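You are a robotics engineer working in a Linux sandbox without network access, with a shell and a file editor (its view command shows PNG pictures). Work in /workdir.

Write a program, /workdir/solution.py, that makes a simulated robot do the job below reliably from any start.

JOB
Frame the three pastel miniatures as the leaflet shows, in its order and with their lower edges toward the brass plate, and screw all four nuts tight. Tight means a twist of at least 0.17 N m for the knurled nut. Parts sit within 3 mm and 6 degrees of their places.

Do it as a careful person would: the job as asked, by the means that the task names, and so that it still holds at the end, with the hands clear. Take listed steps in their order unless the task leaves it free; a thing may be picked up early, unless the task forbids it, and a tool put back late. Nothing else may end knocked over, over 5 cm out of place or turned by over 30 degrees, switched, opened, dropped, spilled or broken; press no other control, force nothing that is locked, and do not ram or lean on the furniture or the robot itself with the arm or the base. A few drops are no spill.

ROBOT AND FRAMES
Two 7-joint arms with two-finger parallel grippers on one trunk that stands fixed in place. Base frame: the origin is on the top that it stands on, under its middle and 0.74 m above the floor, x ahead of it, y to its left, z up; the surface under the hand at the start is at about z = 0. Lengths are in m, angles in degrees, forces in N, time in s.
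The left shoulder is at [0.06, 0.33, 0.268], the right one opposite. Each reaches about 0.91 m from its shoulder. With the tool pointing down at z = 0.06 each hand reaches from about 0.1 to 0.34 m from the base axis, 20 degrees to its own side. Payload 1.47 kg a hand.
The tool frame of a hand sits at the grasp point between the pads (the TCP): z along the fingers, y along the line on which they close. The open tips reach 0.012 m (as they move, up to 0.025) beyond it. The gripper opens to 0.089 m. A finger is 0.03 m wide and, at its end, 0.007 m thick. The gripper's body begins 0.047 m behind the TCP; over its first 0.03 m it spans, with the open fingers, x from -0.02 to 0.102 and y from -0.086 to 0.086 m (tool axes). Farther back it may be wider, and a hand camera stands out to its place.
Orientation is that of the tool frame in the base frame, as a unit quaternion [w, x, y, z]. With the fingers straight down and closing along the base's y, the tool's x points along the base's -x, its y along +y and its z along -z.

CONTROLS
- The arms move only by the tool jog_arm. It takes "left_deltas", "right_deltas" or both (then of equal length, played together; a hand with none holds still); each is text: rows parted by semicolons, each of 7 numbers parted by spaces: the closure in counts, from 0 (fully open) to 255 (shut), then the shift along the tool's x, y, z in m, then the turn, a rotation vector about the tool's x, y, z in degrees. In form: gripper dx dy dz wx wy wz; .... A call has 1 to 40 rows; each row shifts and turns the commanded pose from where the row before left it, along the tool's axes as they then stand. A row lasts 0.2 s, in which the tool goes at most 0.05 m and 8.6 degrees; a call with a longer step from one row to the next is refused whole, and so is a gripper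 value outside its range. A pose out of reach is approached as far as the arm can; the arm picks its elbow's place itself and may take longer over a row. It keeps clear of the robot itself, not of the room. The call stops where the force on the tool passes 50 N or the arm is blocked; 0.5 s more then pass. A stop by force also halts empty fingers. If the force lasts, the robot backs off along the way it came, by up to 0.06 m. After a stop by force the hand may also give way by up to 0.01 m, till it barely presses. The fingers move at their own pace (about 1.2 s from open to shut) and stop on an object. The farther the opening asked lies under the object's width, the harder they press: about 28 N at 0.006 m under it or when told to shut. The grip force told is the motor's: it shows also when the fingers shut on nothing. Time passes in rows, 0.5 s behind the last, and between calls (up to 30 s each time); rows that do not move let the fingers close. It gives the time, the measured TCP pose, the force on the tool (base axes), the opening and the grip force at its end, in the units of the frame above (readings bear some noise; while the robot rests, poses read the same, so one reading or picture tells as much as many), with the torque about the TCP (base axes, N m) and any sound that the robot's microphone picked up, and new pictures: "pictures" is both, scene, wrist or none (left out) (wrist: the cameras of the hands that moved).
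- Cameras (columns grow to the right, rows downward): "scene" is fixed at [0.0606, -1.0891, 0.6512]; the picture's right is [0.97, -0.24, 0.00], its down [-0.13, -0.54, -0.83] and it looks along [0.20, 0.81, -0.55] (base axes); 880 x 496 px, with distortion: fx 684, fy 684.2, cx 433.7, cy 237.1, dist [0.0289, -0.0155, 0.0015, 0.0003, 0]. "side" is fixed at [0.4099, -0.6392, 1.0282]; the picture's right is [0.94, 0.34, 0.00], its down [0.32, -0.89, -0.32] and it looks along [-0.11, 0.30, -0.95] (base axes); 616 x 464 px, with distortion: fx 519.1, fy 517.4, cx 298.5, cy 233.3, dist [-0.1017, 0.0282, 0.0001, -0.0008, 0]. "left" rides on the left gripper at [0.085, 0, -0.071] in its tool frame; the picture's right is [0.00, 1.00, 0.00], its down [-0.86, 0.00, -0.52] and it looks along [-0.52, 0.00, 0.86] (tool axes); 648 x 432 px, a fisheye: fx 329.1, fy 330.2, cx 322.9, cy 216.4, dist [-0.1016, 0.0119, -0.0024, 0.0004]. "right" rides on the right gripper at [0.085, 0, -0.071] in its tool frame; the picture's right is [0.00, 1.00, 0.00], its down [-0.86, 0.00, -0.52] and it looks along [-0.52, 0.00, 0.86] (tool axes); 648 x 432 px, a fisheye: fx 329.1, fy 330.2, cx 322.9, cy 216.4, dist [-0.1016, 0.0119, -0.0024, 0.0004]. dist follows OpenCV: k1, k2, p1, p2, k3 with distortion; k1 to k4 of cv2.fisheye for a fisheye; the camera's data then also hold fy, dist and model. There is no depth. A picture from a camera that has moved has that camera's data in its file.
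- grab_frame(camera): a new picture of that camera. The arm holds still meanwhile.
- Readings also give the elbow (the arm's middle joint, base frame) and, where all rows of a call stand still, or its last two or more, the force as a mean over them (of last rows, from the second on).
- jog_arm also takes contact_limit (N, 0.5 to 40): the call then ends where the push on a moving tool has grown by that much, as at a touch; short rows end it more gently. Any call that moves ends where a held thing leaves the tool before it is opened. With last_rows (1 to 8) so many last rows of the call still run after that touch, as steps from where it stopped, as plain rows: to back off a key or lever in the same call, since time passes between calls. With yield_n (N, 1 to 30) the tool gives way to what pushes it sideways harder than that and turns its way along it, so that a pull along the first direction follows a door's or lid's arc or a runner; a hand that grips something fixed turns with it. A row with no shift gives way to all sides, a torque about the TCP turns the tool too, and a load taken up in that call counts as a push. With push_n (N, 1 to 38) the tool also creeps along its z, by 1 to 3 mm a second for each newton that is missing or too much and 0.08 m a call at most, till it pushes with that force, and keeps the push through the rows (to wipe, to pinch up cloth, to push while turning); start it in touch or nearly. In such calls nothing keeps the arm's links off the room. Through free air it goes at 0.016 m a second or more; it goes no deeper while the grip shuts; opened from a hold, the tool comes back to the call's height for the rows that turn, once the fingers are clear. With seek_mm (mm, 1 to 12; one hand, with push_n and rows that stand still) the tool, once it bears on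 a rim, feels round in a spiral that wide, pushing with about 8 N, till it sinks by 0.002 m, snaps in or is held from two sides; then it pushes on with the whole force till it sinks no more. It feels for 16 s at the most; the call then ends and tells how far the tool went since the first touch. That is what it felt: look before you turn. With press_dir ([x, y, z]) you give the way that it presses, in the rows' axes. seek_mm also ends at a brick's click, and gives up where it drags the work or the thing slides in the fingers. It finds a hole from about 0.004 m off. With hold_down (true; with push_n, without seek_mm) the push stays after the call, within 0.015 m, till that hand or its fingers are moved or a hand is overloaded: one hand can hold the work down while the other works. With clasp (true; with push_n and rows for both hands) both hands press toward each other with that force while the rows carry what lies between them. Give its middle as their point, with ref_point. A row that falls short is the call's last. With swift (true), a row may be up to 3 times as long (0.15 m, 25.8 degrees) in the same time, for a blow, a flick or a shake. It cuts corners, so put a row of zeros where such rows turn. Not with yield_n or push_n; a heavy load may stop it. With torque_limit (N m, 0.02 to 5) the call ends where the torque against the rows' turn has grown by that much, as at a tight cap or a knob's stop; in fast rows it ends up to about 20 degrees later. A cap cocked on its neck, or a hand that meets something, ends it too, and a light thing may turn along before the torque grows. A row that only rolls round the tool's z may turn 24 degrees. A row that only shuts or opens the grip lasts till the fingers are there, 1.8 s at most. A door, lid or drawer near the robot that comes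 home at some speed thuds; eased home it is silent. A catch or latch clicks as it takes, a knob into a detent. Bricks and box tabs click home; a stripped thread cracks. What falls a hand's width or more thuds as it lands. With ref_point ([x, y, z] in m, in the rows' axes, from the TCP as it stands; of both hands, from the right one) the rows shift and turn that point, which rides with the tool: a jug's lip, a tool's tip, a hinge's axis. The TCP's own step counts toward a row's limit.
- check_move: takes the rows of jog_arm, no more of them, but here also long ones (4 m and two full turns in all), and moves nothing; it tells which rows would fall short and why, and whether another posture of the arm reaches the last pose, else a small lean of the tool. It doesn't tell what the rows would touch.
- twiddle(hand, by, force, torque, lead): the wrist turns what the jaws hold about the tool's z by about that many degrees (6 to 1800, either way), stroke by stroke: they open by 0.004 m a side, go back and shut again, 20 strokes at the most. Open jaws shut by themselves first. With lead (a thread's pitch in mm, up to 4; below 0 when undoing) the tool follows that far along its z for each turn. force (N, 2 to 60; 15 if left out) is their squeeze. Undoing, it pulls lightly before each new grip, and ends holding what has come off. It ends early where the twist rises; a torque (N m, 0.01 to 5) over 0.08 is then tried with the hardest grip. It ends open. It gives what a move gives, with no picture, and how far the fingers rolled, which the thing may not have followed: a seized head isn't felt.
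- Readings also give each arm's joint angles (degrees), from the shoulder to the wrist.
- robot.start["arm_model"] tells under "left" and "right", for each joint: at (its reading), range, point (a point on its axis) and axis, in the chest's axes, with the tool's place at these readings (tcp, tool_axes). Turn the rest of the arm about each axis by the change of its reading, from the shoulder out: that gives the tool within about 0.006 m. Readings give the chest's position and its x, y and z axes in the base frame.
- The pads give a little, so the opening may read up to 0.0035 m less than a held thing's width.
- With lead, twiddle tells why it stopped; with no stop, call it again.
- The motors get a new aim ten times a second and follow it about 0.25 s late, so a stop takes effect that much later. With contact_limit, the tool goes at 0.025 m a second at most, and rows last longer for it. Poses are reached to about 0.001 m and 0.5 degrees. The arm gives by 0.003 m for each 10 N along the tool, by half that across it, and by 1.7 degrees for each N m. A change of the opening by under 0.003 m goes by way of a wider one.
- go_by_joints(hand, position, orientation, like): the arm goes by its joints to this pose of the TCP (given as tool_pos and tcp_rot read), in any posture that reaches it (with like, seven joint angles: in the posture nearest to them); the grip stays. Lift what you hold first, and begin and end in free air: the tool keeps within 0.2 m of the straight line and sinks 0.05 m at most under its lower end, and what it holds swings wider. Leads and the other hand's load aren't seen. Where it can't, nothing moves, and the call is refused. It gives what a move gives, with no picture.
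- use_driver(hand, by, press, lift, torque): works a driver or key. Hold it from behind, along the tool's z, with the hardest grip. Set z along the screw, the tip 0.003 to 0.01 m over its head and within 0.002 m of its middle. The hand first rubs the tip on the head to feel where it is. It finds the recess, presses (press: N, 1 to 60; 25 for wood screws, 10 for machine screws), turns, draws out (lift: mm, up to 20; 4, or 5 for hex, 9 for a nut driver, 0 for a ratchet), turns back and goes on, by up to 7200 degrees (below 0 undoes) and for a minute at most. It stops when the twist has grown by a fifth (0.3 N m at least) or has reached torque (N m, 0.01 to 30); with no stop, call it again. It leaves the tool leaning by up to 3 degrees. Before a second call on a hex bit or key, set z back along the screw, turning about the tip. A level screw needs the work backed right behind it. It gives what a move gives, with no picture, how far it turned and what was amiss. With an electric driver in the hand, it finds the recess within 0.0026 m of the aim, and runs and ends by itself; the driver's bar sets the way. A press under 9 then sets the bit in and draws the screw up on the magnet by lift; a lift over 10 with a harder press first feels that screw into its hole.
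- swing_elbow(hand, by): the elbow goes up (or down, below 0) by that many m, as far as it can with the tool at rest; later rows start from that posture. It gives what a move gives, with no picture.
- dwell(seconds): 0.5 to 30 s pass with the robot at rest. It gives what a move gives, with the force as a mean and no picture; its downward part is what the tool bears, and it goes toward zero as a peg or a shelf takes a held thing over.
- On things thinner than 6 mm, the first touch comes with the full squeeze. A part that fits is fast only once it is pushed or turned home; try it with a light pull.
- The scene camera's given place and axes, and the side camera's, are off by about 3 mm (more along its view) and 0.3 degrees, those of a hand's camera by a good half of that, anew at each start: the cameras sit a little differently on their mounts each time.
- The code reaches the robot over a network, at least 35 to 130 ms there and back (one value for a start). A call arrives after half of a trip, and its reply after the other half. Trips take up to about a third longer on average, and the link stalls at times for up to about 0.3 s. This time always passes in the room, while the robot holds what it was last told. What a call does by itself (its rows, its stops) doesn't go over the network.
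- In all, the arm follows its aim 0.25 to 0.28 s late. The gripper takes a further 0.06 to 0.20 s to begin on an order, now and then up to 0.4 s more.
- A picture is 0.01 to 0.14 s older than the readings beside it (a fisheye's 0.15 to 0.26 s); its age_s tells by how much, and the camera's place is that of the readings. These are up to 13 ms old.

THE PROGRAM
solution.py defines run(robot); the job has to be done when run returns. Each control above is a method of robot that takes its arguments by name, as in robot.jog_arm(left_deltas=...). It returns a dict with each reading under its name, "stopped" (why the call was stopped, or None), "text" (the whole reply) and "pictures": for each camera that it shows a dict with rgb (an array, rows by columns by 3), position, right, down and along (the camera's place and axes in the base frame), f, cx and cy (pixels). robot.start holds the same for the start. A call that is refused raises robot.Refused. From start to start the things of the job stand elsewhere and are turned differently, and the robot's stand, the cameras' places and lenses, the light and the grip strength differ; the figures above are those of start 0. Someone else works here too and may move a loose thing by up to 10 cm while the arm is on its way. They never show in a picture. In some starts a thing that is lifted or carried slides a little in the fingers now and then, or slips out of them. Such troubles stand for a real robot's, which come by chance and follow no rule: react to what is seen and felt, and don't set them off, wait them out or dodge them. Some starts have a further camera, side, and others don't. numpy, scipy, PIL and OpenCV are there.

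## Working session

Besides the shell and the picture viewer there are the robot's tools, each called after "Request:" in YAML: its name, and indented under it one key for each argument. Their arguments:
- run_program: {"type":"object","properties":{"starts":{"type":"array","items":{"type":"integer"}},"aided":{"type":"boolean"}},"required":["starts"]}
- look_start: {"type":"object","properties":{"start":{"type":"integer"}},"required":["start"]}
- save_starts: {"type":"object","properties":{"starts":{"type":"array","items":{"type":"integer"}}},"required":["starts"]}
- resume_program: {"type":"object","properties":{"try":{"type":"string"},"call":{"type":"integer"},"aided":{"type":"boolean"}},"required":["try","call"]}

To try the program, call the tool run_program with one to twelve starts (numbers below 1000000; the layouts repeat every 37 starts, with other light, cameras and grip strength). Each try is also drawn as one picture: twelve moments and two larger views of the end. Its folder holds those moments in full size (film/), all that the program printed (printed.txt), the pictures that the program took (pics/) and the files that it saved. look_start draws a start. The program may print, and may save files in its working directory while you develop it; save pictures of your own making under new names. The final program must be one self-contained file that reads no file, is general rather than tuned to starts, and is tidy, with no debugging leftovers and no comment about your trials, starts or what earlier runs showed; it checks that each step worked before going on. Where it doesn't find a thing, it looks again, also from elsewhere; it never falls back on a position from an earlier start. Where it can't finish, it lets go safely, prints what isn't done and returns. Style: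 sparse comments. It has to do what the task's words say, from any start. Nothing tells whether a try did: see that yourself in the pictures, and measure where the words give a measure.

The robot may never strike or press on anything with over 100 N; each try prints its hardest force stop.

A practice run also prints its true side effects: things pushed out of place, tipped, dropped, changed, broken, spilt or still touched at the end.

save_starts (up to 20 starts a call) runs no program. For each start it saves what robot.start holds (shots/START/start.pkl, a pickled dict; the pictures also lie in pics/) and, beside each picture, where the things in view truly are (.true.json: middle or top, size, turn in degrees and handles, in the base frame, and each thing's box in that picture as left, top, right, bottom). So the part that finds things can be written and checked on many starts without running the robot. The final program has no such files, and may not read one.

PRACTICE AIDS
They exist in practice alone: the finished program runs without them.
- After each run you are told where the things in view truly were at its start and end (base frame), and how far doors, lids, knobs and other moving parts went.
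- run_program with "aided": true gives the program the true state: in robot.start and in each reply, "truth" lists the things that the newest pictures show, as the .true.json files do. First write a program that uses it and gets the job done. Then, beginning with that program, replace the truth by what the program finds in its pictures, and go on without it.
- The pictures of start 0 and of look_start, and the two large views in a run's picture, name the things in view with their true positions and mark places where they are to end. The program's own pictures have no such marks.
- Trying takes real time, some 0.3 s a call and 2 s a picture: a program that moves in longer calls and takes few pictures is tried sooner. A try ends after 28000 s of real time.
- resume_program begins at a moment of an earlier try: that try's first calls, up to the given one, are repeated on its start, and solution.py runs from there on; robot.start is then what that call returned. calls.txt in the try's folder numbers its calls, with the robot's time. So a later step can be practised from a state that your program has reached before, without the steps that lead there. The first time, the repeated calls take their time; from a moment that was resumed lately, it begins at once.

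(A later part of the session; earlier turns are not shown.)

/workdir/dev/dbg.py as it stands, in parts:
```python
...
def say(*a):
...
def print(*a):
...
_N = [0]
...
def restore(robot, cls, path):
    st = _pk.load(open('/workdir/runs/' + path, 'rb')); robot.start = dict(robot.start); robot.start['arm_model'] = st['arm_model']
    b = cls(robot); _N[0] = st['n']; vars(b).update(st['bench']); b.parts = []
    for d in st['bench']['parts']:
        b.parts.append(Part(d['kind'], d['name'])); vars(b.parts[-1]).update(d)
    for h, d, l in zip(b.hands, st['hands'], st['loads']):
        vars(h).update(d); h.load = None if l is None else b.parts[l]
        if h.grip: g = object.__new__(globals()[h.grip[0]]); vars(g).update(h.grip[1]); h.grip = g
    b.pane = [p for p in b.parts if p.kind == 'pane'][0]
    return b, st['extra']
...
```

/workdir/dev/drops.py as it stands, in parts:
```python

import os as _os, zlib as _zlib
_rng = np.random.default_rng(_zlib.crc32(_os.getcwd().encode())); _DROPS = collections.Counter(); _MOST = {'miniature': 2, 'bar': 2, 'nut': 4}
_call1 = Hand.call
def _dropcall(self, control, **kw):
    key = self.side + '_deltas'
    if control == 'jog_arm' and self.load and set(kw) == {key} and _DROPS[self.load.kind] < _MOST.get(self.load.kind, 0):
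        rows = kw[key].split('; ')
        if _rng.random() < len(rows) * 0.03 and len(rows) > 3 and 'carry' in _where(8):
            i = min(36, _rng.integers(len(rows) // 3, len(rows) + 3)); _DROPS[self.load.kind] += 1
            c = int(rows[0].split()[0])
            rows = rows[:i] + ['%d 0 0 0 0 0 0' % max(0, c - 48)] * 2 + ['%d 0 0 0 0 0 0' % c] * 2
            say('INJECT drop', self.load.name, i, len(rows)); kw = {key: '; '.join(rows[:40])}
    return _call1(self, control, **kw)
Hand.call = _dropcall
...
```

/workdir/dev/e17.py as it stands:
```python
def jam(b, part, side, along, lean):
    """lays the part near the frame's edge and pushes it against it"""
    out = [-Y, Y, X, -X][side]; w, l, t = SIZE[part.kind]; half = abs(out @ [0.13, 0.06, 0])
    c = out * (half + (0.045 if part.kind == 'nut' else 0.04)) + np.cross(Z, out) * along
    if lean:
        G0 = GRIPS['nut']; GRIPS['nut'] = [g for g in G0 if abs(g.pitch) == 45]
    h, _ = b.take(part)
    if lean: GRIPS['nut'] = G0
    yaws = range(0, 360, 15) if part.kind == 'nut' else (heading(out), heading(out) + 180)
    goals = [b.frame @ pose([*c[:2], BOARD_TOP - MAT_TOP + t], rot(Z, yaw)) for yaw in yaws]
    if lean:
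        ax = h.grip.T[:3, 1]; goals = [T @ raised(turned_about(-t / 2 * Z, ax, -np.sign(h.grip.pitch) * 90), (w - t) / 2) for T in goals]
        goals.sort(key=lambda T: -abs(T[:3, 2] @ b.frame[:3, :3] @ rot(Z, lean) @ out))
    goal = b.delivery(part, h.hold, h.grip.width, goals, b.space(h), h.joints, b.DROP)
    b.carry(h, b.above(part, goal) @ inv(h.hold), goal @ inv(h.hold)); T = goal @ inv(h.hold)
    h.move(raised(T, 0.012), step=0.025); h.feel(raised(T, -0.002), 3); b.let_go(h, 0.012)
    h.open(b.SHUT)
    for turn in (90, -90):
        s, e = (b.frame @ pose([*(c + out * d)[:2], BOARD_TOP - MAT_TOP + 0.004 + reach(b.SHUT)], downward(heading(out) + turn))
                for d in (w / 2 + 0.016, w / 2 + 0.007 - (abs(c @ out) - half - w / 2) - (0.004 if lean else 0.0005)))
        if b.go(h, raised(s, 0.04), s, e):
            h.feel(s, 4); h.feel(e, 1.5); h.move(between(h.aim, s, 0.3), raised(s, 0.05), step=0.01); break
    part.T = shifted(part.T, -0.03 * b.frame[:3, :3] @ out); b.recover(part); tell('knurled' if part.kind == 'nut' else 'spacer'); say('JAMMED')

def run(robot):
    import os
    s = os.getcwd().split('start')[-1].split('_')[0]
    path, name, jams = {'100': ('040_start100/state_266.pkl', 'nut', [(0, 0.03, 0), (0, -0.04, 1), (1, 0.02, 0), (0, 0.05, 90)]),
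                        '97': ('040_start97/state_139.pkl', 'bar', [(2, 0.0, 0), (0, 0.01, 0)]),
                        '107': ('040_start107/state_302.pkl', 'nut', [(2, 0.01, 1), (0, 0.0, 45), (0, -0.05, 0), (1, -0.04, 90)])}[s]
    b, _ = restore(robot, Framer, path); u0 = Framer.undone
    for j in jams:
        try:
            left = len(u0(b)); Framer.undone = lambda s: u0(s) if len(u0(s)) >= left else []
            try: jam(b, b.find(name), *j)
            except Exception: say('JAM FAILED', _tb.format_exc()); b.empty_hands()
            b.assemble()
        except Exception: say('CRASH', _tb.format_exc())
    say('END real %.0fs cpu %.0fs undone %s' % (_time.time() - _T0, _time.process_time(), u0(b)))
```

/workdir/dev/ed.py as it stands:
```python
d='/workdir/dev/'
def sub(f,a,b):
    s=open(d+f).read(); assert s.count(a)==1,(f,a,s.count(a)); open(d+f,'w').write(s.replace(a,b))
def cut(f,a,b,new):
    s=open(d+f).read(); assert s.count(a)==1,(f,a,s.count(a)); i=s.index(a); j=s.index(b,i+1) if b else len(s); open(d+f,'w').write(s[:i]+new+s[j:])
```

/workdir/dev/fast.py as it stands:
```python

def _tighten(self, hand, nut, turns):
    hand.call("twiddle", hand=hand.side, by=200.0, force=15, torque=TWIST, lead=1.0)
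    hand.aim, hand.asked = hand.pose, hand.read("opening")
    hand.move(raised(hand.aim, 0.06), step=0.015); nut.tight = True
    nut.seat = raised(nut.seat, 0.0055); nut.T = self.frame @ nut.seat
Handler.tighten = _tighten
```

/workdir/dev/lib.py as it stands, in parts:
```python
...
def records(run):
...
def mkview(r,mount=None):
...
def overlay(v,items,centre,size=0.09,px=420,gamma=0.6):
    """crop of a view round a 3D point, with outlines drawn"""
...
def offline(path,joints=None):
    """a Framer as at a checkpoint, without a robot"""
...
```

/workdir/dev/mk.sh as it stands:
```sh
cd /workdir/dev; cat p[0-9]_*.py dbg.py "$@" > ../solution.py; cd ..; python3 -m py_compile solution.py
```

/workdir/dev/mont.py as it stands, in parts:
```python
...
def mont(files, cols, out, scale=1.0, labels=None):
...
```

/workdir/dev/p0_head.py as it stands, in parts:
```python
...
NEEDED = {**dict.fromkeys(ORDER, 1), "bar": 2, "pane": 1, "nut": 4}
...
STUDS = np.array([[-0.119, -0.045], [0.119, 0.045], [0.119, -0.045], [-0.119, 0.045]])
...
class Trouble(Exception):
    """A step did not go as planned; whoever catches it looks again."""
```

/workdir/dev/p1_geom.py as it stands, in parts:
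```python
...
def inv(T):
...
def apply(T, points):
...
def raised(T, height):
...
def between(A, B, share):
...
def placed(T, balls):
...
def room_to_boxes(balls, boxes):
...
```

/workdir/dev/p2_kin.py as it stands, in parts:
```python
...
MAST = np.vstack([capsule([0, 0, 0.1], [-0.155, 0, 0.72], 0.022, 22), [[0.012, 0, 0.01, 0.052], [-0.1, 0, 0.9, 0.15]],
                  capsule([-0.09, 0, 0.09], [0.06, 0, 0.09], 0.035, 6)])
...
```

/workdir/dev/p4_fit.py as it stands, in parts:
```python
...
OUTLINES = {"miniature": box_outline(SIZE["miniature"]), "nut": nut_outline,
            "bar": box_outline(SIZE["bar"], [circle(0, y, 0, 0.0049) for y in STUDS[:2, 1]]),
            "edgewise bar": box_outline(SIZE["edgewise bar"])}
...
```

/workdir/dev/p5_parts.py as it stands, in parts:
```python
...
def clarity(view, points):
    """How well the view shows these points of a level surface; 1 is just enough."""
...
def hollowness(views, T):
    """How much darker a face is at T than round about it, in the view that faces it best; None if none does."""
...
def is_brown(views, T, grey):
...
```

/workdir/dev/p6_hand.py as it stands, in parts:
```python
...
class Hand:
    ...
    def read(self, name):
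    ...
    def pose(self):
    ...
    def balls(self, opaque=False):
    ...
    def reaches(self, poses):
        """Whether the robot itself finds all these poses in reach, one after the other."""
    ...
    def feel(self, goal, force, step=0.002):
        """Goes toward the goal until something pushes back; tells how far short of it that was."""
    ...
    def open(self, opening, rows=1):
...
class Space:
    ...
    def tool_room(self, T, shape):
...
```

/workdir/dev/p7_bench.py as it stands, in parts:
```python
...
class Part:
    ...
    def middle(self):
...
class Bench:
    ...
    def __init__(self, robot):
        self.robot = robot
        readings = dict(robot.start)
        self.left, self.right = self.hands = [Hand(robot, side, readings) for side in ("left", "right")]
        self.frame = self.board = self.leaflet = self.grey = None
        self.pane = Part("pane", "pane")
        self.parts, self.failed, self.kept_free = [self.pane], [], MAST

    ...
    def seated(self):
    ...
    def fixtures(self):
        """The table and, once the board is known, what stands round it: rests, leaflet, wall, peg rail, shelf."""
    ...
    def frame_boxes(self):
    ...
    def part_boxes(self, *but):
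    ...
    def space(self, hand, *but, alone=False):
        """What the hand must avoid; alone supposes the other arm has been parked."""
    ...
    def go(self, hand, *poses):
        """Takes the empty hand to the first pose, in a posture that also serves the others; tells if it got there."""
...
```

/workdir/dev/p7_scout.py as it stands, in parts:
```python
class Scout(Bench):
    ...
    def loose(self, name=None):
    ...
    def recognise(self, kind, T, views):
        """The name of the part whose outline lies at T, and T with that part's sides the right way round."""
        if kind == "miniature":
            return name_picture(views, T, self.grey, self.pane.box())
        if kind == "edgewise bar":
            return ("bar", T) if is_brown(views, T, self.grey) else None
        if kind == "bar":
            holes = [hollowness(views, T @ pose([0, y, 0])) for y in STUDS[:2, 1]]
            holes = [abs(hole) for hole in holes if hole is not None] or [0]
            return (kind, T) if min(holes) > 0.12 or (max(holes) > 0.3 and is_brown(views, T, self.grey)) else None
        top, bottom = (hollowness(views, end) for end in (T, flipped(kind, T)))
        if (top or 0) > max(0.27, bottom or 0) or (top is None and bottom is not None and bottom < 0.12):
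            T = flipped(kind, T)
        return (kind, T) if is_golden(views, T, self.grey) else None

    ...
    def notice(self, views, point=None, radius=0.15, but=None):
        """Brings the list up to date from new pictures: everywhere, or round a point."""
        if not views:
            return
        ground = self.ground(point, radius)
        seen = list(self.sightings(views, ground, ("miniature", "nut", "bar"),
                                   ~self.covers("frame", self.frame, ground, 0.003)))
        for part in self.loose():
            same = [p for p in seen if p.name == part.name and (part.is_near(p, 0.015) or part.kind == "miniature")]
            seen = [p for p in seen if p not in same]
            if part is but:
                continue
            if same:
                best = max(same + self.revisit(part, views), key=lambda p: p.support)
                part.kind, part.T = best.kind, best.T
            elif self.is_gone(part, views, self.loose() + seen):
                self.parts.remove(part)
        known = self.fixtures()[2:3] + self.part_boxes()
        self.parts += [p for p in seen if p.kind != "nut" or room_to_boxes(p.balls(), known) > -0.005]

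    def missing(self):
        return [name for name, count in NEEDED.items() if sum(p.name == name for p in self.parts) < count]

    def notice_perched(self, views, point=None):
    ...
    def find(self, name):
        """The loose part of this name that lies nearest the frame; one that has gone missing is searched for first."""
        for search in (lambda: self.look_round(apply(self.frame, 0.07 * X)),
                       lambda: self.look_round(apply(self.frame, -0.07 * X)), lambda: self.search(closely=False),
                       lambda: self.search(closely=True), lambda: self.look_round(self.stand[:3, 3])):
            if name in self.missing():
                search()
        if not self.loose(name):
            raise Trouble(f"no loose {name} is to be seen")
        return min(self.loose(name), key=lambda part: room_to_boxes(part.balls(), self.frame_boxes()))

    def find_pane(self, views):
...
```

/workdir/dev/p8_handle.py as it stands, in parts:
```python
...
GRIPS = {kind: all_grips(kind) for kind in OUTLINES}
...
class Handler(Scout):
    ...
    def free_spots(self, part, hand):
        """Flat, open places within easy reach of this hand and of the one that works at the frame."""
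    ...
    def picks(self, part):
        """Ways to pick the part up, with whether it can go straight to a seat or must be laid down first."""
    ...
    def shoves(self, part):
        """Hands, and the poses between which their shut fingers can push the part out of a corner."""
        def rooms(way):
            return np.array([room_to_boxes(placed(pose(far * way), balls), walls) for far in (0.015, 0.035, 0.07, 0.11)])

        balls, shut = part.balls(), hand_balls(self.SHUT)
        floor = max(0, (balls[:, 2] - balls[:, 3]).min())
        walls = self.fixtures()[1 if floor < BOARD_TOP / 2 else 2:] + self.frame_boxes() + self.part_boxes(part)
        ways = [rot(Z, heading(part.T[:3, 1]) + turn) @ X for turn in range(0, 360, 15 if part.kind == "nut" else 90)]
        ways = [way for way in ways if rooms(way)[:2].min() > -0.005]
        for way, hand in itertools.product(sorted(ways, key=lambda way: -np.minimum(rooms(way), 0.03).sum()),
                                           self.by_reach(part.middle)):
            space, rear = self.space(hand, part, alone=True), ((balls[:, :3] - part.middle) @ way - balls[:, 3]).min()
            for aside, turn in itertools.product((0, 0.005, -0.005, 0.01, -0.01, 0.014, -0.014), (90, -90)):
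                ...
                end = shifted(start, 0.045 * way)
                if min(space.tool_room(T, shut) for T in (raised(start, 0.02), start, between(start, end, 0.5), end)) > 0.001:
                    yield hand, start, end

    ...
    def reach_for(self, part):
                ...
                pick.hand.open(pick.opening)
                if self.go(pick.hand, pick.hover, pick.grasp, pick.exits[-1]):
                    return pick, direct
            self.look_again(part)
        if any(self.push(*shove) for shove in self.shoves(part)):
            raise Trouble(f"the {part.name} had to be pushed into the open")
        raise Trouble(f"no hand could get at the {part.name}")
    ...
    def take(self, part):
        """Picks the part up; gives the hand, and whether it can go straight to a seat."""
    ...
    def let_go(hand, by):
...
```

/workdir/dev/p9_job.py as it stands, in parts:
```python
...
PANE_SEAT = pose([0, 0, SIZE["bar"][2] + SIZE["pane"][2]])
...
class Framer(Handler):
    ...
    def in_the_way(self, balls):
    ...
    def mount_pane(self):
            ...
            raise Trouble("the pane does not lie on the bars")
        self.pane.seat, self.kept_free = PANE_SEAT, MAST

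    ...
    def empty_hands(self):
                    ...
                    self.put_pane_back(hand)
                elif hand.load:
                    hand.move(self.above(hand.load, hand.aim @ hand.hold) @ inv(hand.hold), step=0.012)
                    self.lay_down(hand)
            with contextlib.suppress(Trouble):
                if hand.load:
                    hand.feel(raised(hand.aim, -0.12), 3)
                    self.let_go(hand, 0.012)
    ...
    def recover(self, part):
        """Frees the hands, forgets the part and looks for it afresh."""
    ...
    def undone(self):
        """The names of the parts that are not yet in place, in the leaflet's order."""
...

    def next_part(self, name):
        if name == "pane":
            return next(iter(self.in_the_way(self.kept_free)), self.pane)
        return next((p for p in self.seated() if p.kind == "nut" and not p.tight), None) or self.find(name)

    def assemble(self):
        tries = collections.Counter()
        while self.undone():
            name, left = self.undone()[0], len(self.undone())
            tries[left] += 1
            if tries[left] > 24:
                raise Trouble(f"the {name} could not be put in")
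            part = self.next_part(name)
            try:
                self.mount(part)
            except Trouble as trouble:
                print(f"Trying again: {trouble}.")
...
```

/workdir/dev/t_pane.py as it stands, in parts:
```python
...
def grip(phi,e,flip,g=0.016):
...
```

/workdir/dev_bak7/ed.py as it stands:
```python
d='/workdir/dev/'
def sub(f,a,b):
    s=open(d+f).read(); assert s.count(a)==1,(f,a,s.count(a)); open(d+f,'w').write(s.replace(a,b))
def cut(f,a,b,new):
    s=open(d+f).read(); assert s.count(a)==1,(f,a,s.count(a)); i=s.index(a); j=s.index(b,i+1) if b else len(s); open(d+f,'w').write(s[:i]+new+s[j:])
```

```bash
cd /workdir; grep -nE "view|loose" runs/042_start97/log.txt | head -16 | cut -c1-150; cat > dev/t_ph.py <<'E'
exec(open('/workdir/dev/lib.py').read())
b=offline('042_start97/state_200.pkl'); R=records('042_start97')
p=[p for p in b.loose('bar') if p.middle[1]>-0.25][0]; print(p.support,apply(inv(b.board),p.middle),room_to_boxes(p.balls(),b.fixtures()[4:5]),[room_to_boxes(p.balls(),[f]) for f in b.fixtures()[:2]])
V=[mkview(r) for r in R[6:9]]
print([hollowness(V,p.T@pose([0,y,0])) for y in STUDS[:2,1]],is_brown(V,p.T,b.grey),[clarity(v,p.middle[None]) for v in V])
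mont([overlay(v,[(p.T,OUTLINES['bar'],(0,255,0))],p.middle,0.16) for v in V],3,'/workdir/v/a.png',1,[0,1,2])
E
python3 dev/t_ph.py; grep -vE "^    |^  DEV|ARRIVE" runs/041_start100/log.txt | cut -c1-260 | tail -28
```

```text
6:    view 0 r look<take<jam<run<<module>
10:    view 1 r look<take<jam<run<<module>
12:  loose nut[ 590 -410   18] nut[ 424 -407   14]t34 nut[ 453 -498    8] nut[ 740 -399   18] bar[ 517 -618    6] bar[ 709 -577   17]
18:    view 2 r look<take<jam<run<<module>
59:    view 3 r look<look_from<<genexpr><look_round<recover
63:    view 4 r look<look_from<<genexpr><look_round<recover
67:    view 5 r look<look_from<<genexpr><look_round<recover
68:  loose nut[ 590 -410   18] nut[ 424 -407   14]t34 nut[ 453 -498    8] nut[ 740 -399   18] bar[ 517 -618    6] bar[ 650 -324   17]
76:    view 6 r look<look_from<<genexpr><look_round<look_again
80:    view 7 r look<look_from<<genexpr><look_round<look_again
84:    view 8 r look<look_from<<genexpr><look_round<look_again
85:  loose nut[ 590 -410   18] nut[ 424 -407   14]t34 nut[ 453 -498    8] nut[ 740 -399   18] bar[ 517 -618    6] bar[ 650 -324   17] bar[ 688 -211   
90:    view 9 r look<look_from<<genexpr><look_round<look_again
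94:    view 10 r look<look_from<<genexpr><look_round<look_again
98:    view 11 r look<look_from<<genexpr><look_round<look_again
99:  loose nut[ 590 -410   18] nut[ 424 -407   14]t34 nut[ 453 -498    8] nut[ 740 -398   18] bar[ 517 -618    6] bar[ 650 -324   17] bar[ 688 -211   
0.5862759447087557 [0.086 0.109 0.008] -0.006257030461744272 [np.float64(-0.0016541588719187145), np.float64(0.005037821698773016)]
[None, np.float32(0.1273408)] False [array([164.968]), array([0.]), array([2.849])]
  gauged nut  [ 0.69 -1.34  0.    0.   -0.    0.  ] off [2.6 2.9 0.1] yaw -29/43 tilt 90/89
CHECKPOINT 608 recover nut
  > look_round
  loose nut[ 420 -581   13]t89
CHECKPOINT 619 moved nut
MOUNT nut
  > look_round
  loose nut[ 420 -582   13]t89
  located nut off [-0.2 -0.4 -0.1] yaw 135/45 tilt 89/90
  loose nut[ 420 -581   13]t89
  located nut off [-0.3 -0.3 -0.3] yaw 136/45 tilt 90/90
TOOK nut right -45 3.5 False
  > lay_down
  gauged nut  [ 0.63  0.05 -0.19 -0.02  1.05  0.  ] off [ 1.1 -0.6  0.7] yaw -0/-124 tilt 1/0
CHECKPOINT 650 recover nut
  > look_round
  loose nut[ 423 -580    8]
CHECKPOINT 662 moved nut
MOUNT nut
  located nut off [-0.2  0.4  0. ] yaw -45/-124 tilt 0/0
  loose nut[ 423 -581    8]
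  located nut off [-0.3  0.4  0. ] yaw -45/-124 tilt 0/0
TOOK nut right 0 0.5 True
  > screw_on
  gauged nut  [-0.48 -0.07 -0.09 -0.01 -0.09 -0.  ] off [-0.5 -0.3  0.5] yaw -45/-124 tilt 0/0
  gauged nut  [-0.23 -0.04 -0.24 -0.01  0.26  0.  ] off [-0.6 -0.2  0.3] yaw -45/-124 tilt 0/0
CHECKPOINT 692 mounted nut
END real 2084s cpu 144s undone []
```

View /workdir/v/a.png

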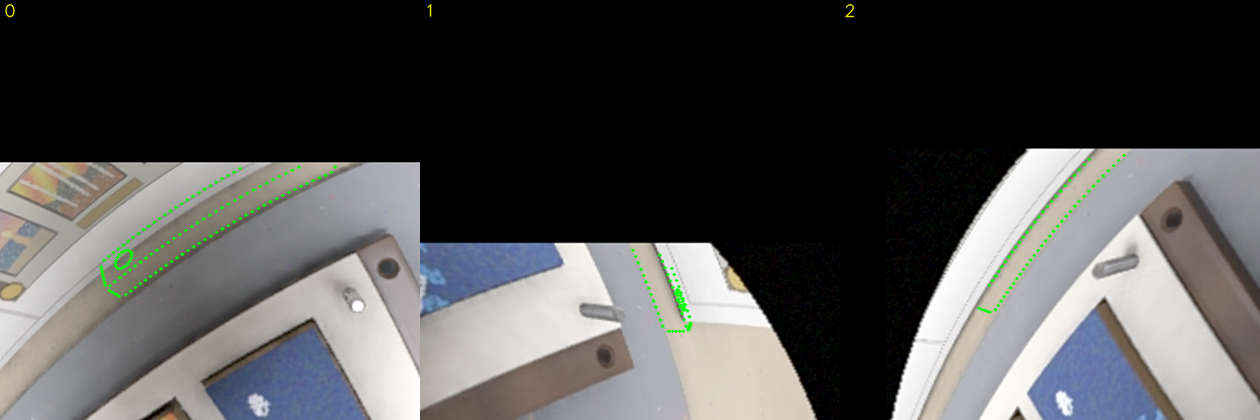

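```bash
cd /workdir; grep -vE "^    |^  DEV|ARRIVE" runs/041_start100/log.txt | cut -c1-260 | tail -58 | head -32; grep -n "CHECKPOINT 292" -B22 runs/041_start100/log.txt | grep -v DEV | cut -c1-200
```

```text
  loose nut[ 422 -580    8]
  located nut off [-0.3  0.7  0. ] yaw -45/55 tilt 0/0
TOOK nut right 45 4.0 False
CHECKPOINT 528 recover nut
  > look_round
  loose 
  perched; missing ['nut'] []
   TRUTH [('knurled', [0.533, -0.316, 0.023], 44.0, 90), ('knurled', [0.599, -0.345, 0.055], -136.0, 0), ('knurled', [0.433, -0.175, 0.055], -122.0, 0), ('knurled', [0.664, -0.282, 0.055], 25.0, 0)]
JAMMED
  > look_round
  loose nut[ 533 -316   22]t90
MOUNT nut
  > look_round
  loose nut[ 533 -316   22]t90
  located nut off [-0.3 -0.4  0. ] yaw -45/44 tilt 90/90
  loose nut[ 533 -316   23]t90
TROUBLE in take the nut needs another grip
PRINT Trying again: the nut needs another grip.
CHECKPOINT 566 recover nut
  > look_round
  loose 
  perched; missing [] [('nut', '0.74', 'off [-0.3 -0.1  0. ] yaw -44/44 tilt 90/90')]
MOUNT nut
  > look_round
  loose nut[ 533 -316   23]t90
  located nut off [-0.1 -0.4  0.3] yaw -46/44 tilt 90/90
  loose nut[ 533 -316   23]t90
  located nut off [-0.2 -0.3  0.4] yaw -47/44 tilt 91/90
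TOOK nut right ROUGH 0.0 False
  > lay_down
  gauged nut  [ 0.69 -1.34  0.    0.   -0.    0.  ] off [2.6 2.9 0.1] yaw -29/43 tilt 90/89
CHECKPOINT 608 recover nut
31-    r jog #282 431s [ 0.4943 -0.3259  0.1074] o0.0244 F [-0.1, 0.2, -0.5]    follow<move<carry<jam
33-  ARRIVE off [-2.  -3.1 -1.7] follow<move<carry<jam<run<<module>
35-    r jog #284 433s [ 0.4987 -0.3232  0.054 ] o0.0244 F [0.6, -0.6, -0.4]    follow<move<jam<run
37-    r jog #285 435s [ 0.4957 -0.3214  0.0407] o0.0244 F [-0.7, -0.3, -0.3]  TOUCH  feel<jam<run<<module>
38-    r jog #286 437s [ 0.4957 -0.3214  0.0406] o0.0373 F [-0.8, 0.7, -0.2]    follow<open<let_go<jam
40-    r jog #287 438s [ 0.496  -0.3192  0.126 ] o0.0373 F [0.6, 0.1, 0.4]    follow<move<let_go<jam
42-  ARRIVE off [-0.3  3.6  0.3] follow<move<let_go<jam<run<<module>
43-    r jog #288 440s [ 0.4961 -0.3189  0.1261] o0.0020 F [-0.1, 0.3, 0.3]    follow<open<jam<run
45-  ARRIVE off [-0.2  3.9  0.4] follow<open<jam<run<<module>
46-    r go_ #289 441s [ 0.4755 -0.3428  0.0779] o0.0020 F [1.3, 0.8, 0.0] [  2   4  -4 140   1  36  43]   swing<go<jam<run
48-    r jog #290 446s [ 0.4754 -0.3435  0.0387] o0.0020 F [0.3, 0.7, 0.0]    feel<jam<run<<module>
50-    r jog #291 449s [ 0.4912 -0.3293  0.0397] o0.0020 F [0.0, 0.1, 1.1]  TOUCH  feel<jam<run<<module>
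51-    r jog #292 451s [ 0.4758 -0.3419  0.0888] o0.0020 F [-0.5, 0.1, 0.2]    follow<move<jam<run
53:CHECKPOINT 292 recover nut
```

```bash
cd /workdir/dev; python3 - <<'E'
from ed import *
sub('p7_scout.py','''            return (kind, T) if min(holes) > 0.12 or (max(holes) > 0.3 and is_brown(views, T, self.grey)) else None
''','''            brown = is_brown(views, T, self.grey)
            drilled = min(holes) > (0.12 if brown or len(holes) > 1 else 0.3) or (brown and max(holes) > 0.3)
            return (kind, T) if drilled else None
''')
sub('p7_scout.py','known = self.fixtures()[2:3] + self.part_boxes()','known = self.fixtures()[2:4] + self.part_boxes()')
sub('p7_scout.py','''    def missing(self):
        return [name for name, count in NEEDED.items() if sum(p.name == name for p in self.parts) < count]
''','''    def snags_at(self, part):
        """How often it went wrong with a loose part in this very place."""
        return sum(np.linalg.norm(part.middle - place) < 0.008 for place in self.snags) if part in self.loose() else 0

    def missing(self):
        trusted = collections.Counter(p.name for p in self.parts if p.support > 0.8 or self.snags_at(p) < 3)
        return [name for name, count in NEEDED.items() if trusted[name] < count]
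''')
sub('p7_scout.py','''        return min(self.loose(name), key=lambda part: room_to_boxes(part.balls(), self.frame_boxes()))
''','''        return min(self.loose(name), key=lambda p: (self.snags_at(p) // 3, room_to_boxes(p.balls(), self.frame_boxes())))
''')
sub('p7_bench.py','self.parts, self.failed, self.kept_free = [self.pane], [], MAST','self.parts, self.failed, self.snags, self.kept_free = [self.pane], [], [], MAST')
cut('p9_job.py','''    def next_part(self, name):''','''    def assemble''','''    def next_part(self, name):
        """The part that is due, or one that first has to make room for it."""
        if name == "pane":
            return next(iter(self.in_the_way(self.kept_free)), self.pane)
        part = next((p for p in self.seated() if p.kind == "nut" and not p.tight), None) or self.find(name)
        if part.seat is not None or any(self.picks(part)):
            self.kept_free = MAST
            return part
        self.kept_free = part.balls() + [0, 0, 0, 0.04]
        return next((p for p in self.in_the_way(self.kept_free) if p is not part and any(self.picks(p))), part)

''')
sub('p9_job.py','''            part = self.next_part(name)
            try:
''','''            part = self.next_part(name)
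            self.snags.append(part.middle)
            try:
''')
sub('p9_job.py','self.pane.seat, self.kept_free = PANE_SEAT, MAST','self.pane.seat = PANE_SEAT')
sub('p7_scout.py','"""How often it went wrong with a loose part in this very place."""','"""How often a hand has already come for a loose part in this very place."""')
E
sed -i 's/self\.snags/self.visits/g; s/snags_at/visits_to/g' p[0-9]_*.py; grep -n "visits" p[0-9]_*.py
```

```text
p7_bench.py:43:        self.parts, self.failed, self.visits, self.kept_free = [self.pane], [], [], MAST
p7_scout.py:140:    def visits_to(self, part):
p7_scout.py:142:        return sum(np.linalg.norm(part.middle - place) < 0.008 for place in self.visits) if part in self.loose() else 0
p7_scout.py:145:        trusted = collections.Counter(p.name for p in self.parts if p.support > 0.8 or self.visits_at(p) < 3)
p7_scout.py:216:        return min(self.loose(name), key=lambda p: (self.visits_at(p) // 3, room_to_boxes(p.balls(), self.frame_boxes())))
p9_job.py:332:            self.visits.append(part.middle)
```

```bash
cd /workdir/dev; sed -i 's/visits_at/visits_to/g' p[0-9]_*.py; python3 - <<'E'
from ed import *
sub('p9_job.py','''                if hand.load:
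                    hand.feel(raised(hand.aim, -0.12), 3)
                    self.let_go(hand, 0.012)
''','''                if hand.load:
                    hand.feel(raised(hand.aim, -0.12), 3)
            with contextlib.suppress(Trouble):
                if hand.load:
                    self.let_go(hand, 0.012)
''')
sub('p7_scout.py','''        return min(self.loose(name), key=lambda p: (self.visits_to(p) // 3, room_to_boxes(p.balls(), self.frame_boxes())))
''','''        return min(self.loose(name),
                   key=lambda part: (self.visits_to(part) // 3, room_to_boxes(part.balls(), self.frame_boxes())))
''')
sub('p7_scout.py','''        return sum(np.linalg.norm(part.middle - place) < 0.008 for place in self.visits) if part in self.loose() else 0
''','''        return sum(part in self.loose() and np.linalg.norm(part.middle - place) < 0.008 for place in self.visits)
''')
sub('p8_handle.py','''            return np.array([room_to_boxes(placed(pose(far * way), balls), walls) for far in (0.015, 0.035, 0.07, 0.11)])
''','''            return [room_to_boxes(placed(pose(far * way), balls), walls) for far in (0.015, 0.035, 0.07, 0.11)]
''')
sub('p8_handle.py','if rooms(way)[:2].min() > -0.005]','if min(rooms(way)[:2]) > -0.005]')
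sub('p8_handle.py','''                if min(space.tool_room(T, shut) for T in (raised(start, 0.02), start, between(start, end, 0.5), end)) > 0.001:
''','''                stations = raised(start, 0.02), start, between(start, end, 0.5), end
                if all(space.tool_room(T, shut) > 0.001 for T in stations):
''')
sub('dbg.py',"b = cls(robot); _N[0]","b = cls(robot); _N[0]")
sub('e17.py',"h.feel(e, 1.5)","h.feel(e, 4)")
sub('e17.py',"    b, _ = restore(robot, Framer, path); u0 = Framer.undone\n","""    b, _ = restore(robot, Framer, path); u0 = Framer.undone
""")
s=open('trace.py').read()
s+='''
_LIMIT=[4200]
_np0=Framer.next_part
def _next(self,name):
    if _time.time()-_T0>_LIMIT[0] or sum(np.linalg.norm(self.visits[-1]-p)<0.008 for p in self.visits)>7: raise Trouble('DEV CAP')
    return _np0(self,name)
Framer.next_part=_next
'''
open('trace.py','w').write(s)
E
cat p[0-9]_*.py | awk 'length>120'; cd ..; cat > dev/t_nb.py <<'E'
exec(open('/workdir/dev/lib.py').read())
b=offline('042_start97/state_231.pkl'); b.visits=[]
t=time.time(); p=b.next_part('bar'); print(p.name,p.middle,time.time()-t)
pick,direct=next(b.picks(p)); print(direct,[T[:3,3] for T in b.free_spots(p,pick.hand)[::8]])
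b.parts.remove(p); p=b.next_part('bar'); print(p.name,p.middle); r=next(b.picks(p),None); print(r and (r[0].grip.cost,r[1]))
E
python3 dev/t_nb.py; grep -n "fell short" -B14 runs/040_start95/log.txt | grep -v "DEV" | cut -c1-220 | head -60
```

```text
nut [ 0.59  -0.41   0.018] 2.754960775375366
True [array([ 0.423, -0.581,  0.016]), array([ 0.409, -0.624,  0.016]), array([ 0.48 , -0.327,  0.026]), array([ 0.494, -0.341,  0.026]), array([ 0.423, -0.638,  0.016]), array([ 0.423, -0.553,  0.016]), array([ 0.451, -0.61 ,  0.016]), array([ 0.494, -0.369,  0.026]), array([ 0.48 , -0.383,  0.026]), array([ 0.409, -0.539,  0.016])]
bar [ 0.626 -0.35   0.017]
(3.06, False)
96-    r jog #62 111s [ 0.1772 -0.2307  0.0574] o0.0620 F [-0.4, -0.6, -0.2]    follow<move<take
98-  ARRIVE off [-3.7  2.4 -2.6] follow<move<take<mount
101-    view 17 r look<take<mount<assemble
102-  located sunset off [-0.7  0.3 -0.5] yaw -139/-139 tilt 6/7
103-    r jog #66 115s [ 0.1812 -0.2329  0.0566] o0.0620 F [0.2, 0.8, -0.5]    follow<move<take
105-    r jog #67 118s [ 0.1852 -0.2353  0.0498] o0.0620 F [-0.2, -0.3, 0.7]    feel<take<mount
107-  ARRIVE off [-3.2  2.6 16.6] feel<take<mount<assemble
109:TROUBLE in arrive the right hand fell short
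110:PRINT Trying again: the right hand fell short.
--
168-  loose moo[ 224 -412   16] bir[ 264 -122   16] nut[ 476 -446   18] nut[ 431 -558   18] nut[ 366 -558   18] nut[ 267 -273   18] bar[ 507 -535   17] bar[ 146 -509    6] sun[ 189 -235   11]t8
169-    r jog #100 190s [ 0.2098 -0.1856  0.1246] o0.0620 F [0.5, 0.0, 0.1]    follow<open<take
171-    r jog #101 192s [ 0.1814 -0.2326  0.0603] o0.0620 F [-0.3, -0.3, 0.3]    follow<move<take
174-    view 22 r look<take<mount<assemble
175-  located sunset off [-0.4  0.1 -0. ] yaw -139/-139 tilt 8/7
176-    r jog #104 195s [ 0.1804 -0.2319  0.0583] o0.0620 F [-1.0, 0.6, -0.1]    follow<move<take
178-    r jog #105 198s [ 0.1827 -0.2329  0.05  ] o0.0620 F [-0.4, 0.1, 0.0]    feel<take<mount
180-  ARRIVE off [-5.4  5.  16.4] feel<take<mount<assemble
182:TROUBLE in arrive the right hand fell short
183:PRINT Trying again: the right hand fell short.
--
241-  loose moo[ 224 -412   16] bir[ 264 -122   16] nut[ 476 -446   18] nut[ 431 -558   18] nut[ 366 -558   18] nut[ 267 -274   18] bar[ 507 -535   17] bar[ 146 -509    6] sun[ 189 -235   11]t8
242-    r jog #138 269s [ 0.2064 -0.1774  0.1242] o0.0668 F [-0.6, 0.2, -0.9]    follow<open<take
244-    r jog #139 271s [ 0.1736 -0.2245  0.0606] o0.0668 F [0.6, -0.1, 0.0]    follow<move<take
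247-    view 27 r look<take<mount<assemble
248-  located sunset off [-0.5  0.2  0.3] yaw -139/-139 tilt 8/7
249-    r jog #142 273s [ 0.1735 -0.226   0.0574] o0.0668 F [0.7, 0.3, 0.3]    follow<move<take
251-    r jog #143 276s [ 0.1753 -0.2274  0.0499] o0.0668 F [-0.5, -0.6, -0.6]    feel<take<mount
253-  ARRIVE off [-6.5  3.2 16.9] feel<take<mount<assemble
255:TROUBLE in arrive the right hand fell short
256:PRINT Trying again: the right hand fell short.
--
314-  loose moo[ 224 -412   16] bir[ 264 -122   16] nut[ 476 -446   18] nut[ 431 -558   18] nut[ 366 -558   18] nut[ 267 -274   18] bar[ 507 -535   17] bar[ 146 -509    6] sun[ 188 -235   11]t7
315-    r jog #176 343s [ 0.2053 -0.1768  0.1242] o0.0668 F [-0.1, 0.6, -1.1]    follow<open<take
317-    r jog #177 345s [ 0.1738 -0.2236  0.0603] o0.0668 F [0.1, 0.1, -0.4]    follow<move<take
320-    view 32 r look<take<mount<assemble
321-  located sunset off [-0.5  0.1  0.3] yaw -139/-139 tilt 7/7
322-    r jog #180 347s [ 0.1738 -0.2261  0.0566] o0.0668 F [-0.2, 0.7, -0.2]    follow<move<take
324-    r jog #181 351s [ 0.1754 -0.2287  0.0502] o0.0668 F [-0.2, -0.5, 0.0]    feel<take<mount
326-  ARRIVE off [-6.5  1.9 17.2] feel<take<mount<assemble
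328:TROUBLE in arrive the right hand fell short
329:PRINT Trying again: the right hand fell short.
```

```bash
cd /workdir; grep -E "TOOK|go_.*reach_for|MOUNT" runs/040_start95/log.txt | cut -c1-200 | head -24; grep -nE "CHECK |!!|TOOK pane|HOOKED|watched" runs/040_start115/log.txt | cut -c1-260 | head -40
```

```text
MOUNT sunset
    r go_ #53 97s [ 0.5154 -0.139   0.2228] o0.0620 F [0.3, -0.3, 0.1] [ 46 -12 -17 145  74   3  60]   swing<go<reach_for<take
    r go_ #54 99s [ 0.1734 -0.2158  0.1103] o0.0620 F [0.3, -0.3, 0.2] [123 -17 -35 162 145 -51 -13]   swing<go<reach_for<take
MOUNT sunset
    r go_ #91 175s [ 0.3002 -0.7659  0.2763] o0.0620 F [-0.1, -0.4, -0.3] [-56 -13 -11 133  35  38  43]   swing<go<reach_for<take
    r go_ #92 177s [ 0.5366 -0.4942  0.2606] o0.0620 F [0.3, -0.1, -1.1] [  3 -15 -19 143  71   8  85]   swing<go<reach_for<take
    r go_ #93 180s [ 0.4325 -0.2188  0.1634] o0.0620 F [-0.5, -0.6, 0.2] [ 64 -17 -27 152 109 -22 126]   swing<go<reach_for<take
    r go_ #94 182s [ 0.1737 -0.2168  0.1106] o0.0620 F [-0.8, -0.1, -0.2] [121 -18 -33 162 145 -51 167]   swing<go<reach_for<take
MOUNT sunset
    r go_ #129 255s [ 0.3028 -0.7644  0.2749] o0.0668 F [0.1, -0.3, 0.1] [-57 -12 -11 133  36  38  -2]   swing<go<reach_for<take
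    r go_ #130 257s [ 0.5412 -0.4897  0.2573] o0.0668 F [-0.2, 0.0, -0.5] [  5 -14 -19 142  72   8  -5]   swing<go<reach_for<take
    r go_ #131 259s [ 0.4324 -0.21    0.1609] o0.0668 F [-0.1, 0.1, -0.5] [ 65 -15 -27 152 110 -21  -8]   swing<go<reach_for<take
    r go_ #132 261s [ 0.1671 -0.2092  0.1099] o0.0668 F [0.0, 1.6, -0.3] [126 -16 -35 161 146 -51 -11]   swing<go<reach_for<take
MOUNT sunset
    r go_ #167 330s [ 0.3031 -0.7654  0.2755] o0.0668 F [-0.6, 0.5, 1.2] [-55 -12 -12 132  35  38  43]   swing<go<reach_for<take
    r go_ #168 332s [ 0.5416 -0.4898  0.2572] o0.0668 F [-1.1, -0.1, 0.7] [  5 -14 -19 142  72   8  86]   swing<go<reach_for<take
    r go_ #169 334s [ 0.4331 -0.2094  0.1612] o0.0668 F [0.2, 0.3, -0.4] [ 64 -15 -26 151 110 -21 127]   swing<go<reach_for<take
    r go_ #170 336s [ 0.1672 -0.2092  0.1102] o0.0668 F [0.6, -0.6, -0.6] [123 -16 -33 161 146 -50 168]   swing<go<reach_for<take
MOUNT sunset
    r go_ #205 408s [ 0.2509 -0.535   0.2117] o0.0887 F [0.8, -0.5, -0.4] [-24 -35 -16 149 -15  71  14]   swing<go<reach_for<take
    r go_ #206 411s [ 0.1859 -0.2304  0.108 ] o0.0887 F [-0.2, -0.4, -0.1] [ 74 -61 -34 175 -33  76  30]   swing<go<reach_for<take
TOOK sunset right -15 2.5 True
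MOUNT birch
    r go_ #236 458s [ 0.2643 -0.1003  0.1158] o0.0761 F [-0.1, -0.1, -0.5] [ 45 -22   4 158   2  43 123]   swing<go<reach_for<take
462:    l CHECK left hand would fall short: row 11, 12 (row 11: the arm would meet the robot's body; short by 0.013 m and 0.0 degrees; no clear posture reaches the last pose from here; it does with the tool turned by
467:    l CHECK left hand would fall short: row 11, 12 (row 11: the arm would meet the robot's body; short by 0.015 m and 0.0 degrees; no clear posture reaches the last pose from here; it does with the tool turned by
472:    l CHECK left hand would fall short: row 12 (row 12: the arm would meet the robot's body; short by 0.006 m and 11.0 degrees; another posture of the arm reaches the last pose)
477:    l CHECK every row is in reach
488:TOOK pane left 10
501:   !! r go_by_joints go_by_joints was refused: it found no way there; nothing moved swing<go<look_from<<genexpr> o 0.0231 [ 0.4285 -0.3356  0.131 ] t451.4  1
502:   !! r go_by_joints go_by_joints was refused: it found no way there; nothing moved swing<go<look_from<<genexpr> o 0.0231 [ 0.4285 -0.3356  0.131 ] t451.4  1
503:   !! r go_by_joints go_by_joints was refused: it found no way there; nothing moved swing<go<look_from<<genexpr> o 0.0231 [ 0.4285 -0.3356  0.131 ] t451.4  1
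508:  watched [-1.09  3.58 -2.76 -1.47 -0.33 -1.92] off [-0.3 -0.4 -0.8] yaw -92/-92 tilt 13/13
511:   !! r go_by_joints go_by_joints was refused: it found no way there; nothing moved swing<go<look_from<<genexpr> o 0.0231 [ 0.4289 -0.1659  0.1308] t463.2  1
512:   !! r go_by_joints go_by_joints was refused: it found no way there; nothing moved swing<go<look_from<<genexpr> o 0.0231 [ 0.4289 -0.1659  0.1308] t463.2  1
513:   !! r go_by_joints go_by_joints was refused: it found no way there; nothing moved swing<go<look_from<<genexpr> o 0.0231 [ 0.4289 -0.1659  0.1308] t463.2  1
522:  watched [-0.24  0.14 -0.42 -0.21  0.25 -0.04] off [-0.5  0.4 -1.8] yaw -90/-90 tilt 12/12
532:HOOKED True
729:   !! r jog_arm the nut slipped out of the fingers follow<move<carry<line_up o 0.0148 [ 0.347  -0.4423  0.1117] t661.8 stopped in row 9 (right hand): the held thing left the tool; the commanded pose is now the measured  12
```

```bash
cd /workdir/dev; python3 - <<'E'
from ed import *
sub('p8_handle.py','''                if self.go(pick.hand, pick.hover, pick.grasp, pick.exits[-1]):
                    return pick, direct
''','''                if self.go(pick.hand, pick.hover, pick.grasp, pick.exits[-1]):
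                    if pick.hand.reaches([pick.grasp, *pick.exits]):
                        return pick, direct
                    self.failed.append(pick.grasp)
''')
s=open('e17.py').read().split('def run(robot)')[0]
s+='''
import os as _os, zlib as _zlib
_rng = np.random.default_rng(_zlib.crc32(_os.getcwd().encode())); _JAMS = {6: 1, 4: 1, 3: 1} if _rng.random() < 0.5 else {7: 1, 4: 1, 2: 1}
_np1 = Framer.next_part
def _jamnext(self, name):
    if _JAMS.pop(len(self.undone()), 0):
        j = (int(_rng.choice([0, 2, 3])), _rng.uniform(-0.02, 0.02), 0) if name == 'bar' else (int(_rng.choice([0, 0, 0, 2])), _rng.uniform(-0.05, 0.05), int(_rng.choice([0, 0, 1, 45, 90])))
        say('JAM', name, j); part = self.find(name)
        try: jam(self, part, *j)
        except Exception: say('JAM FAILED', _tb.format_exc()[-200:]); self.recover(part)
    return _np1(self, name)
Framer.next_part = _jamnext
'''
s=s.replace("    h, _ = b.take(part)\n    if lean: GRIPS['nut'] = G0\n","    try: h, _ = b.take(part)\n    finally:\n        if lean: GRIPS['nut'] = G0\n")
open('jams.py','w').write(s)
E
cd ..; sh dev/mk.sh trace.py fast.py jams.py
```

```text
(no output)
```

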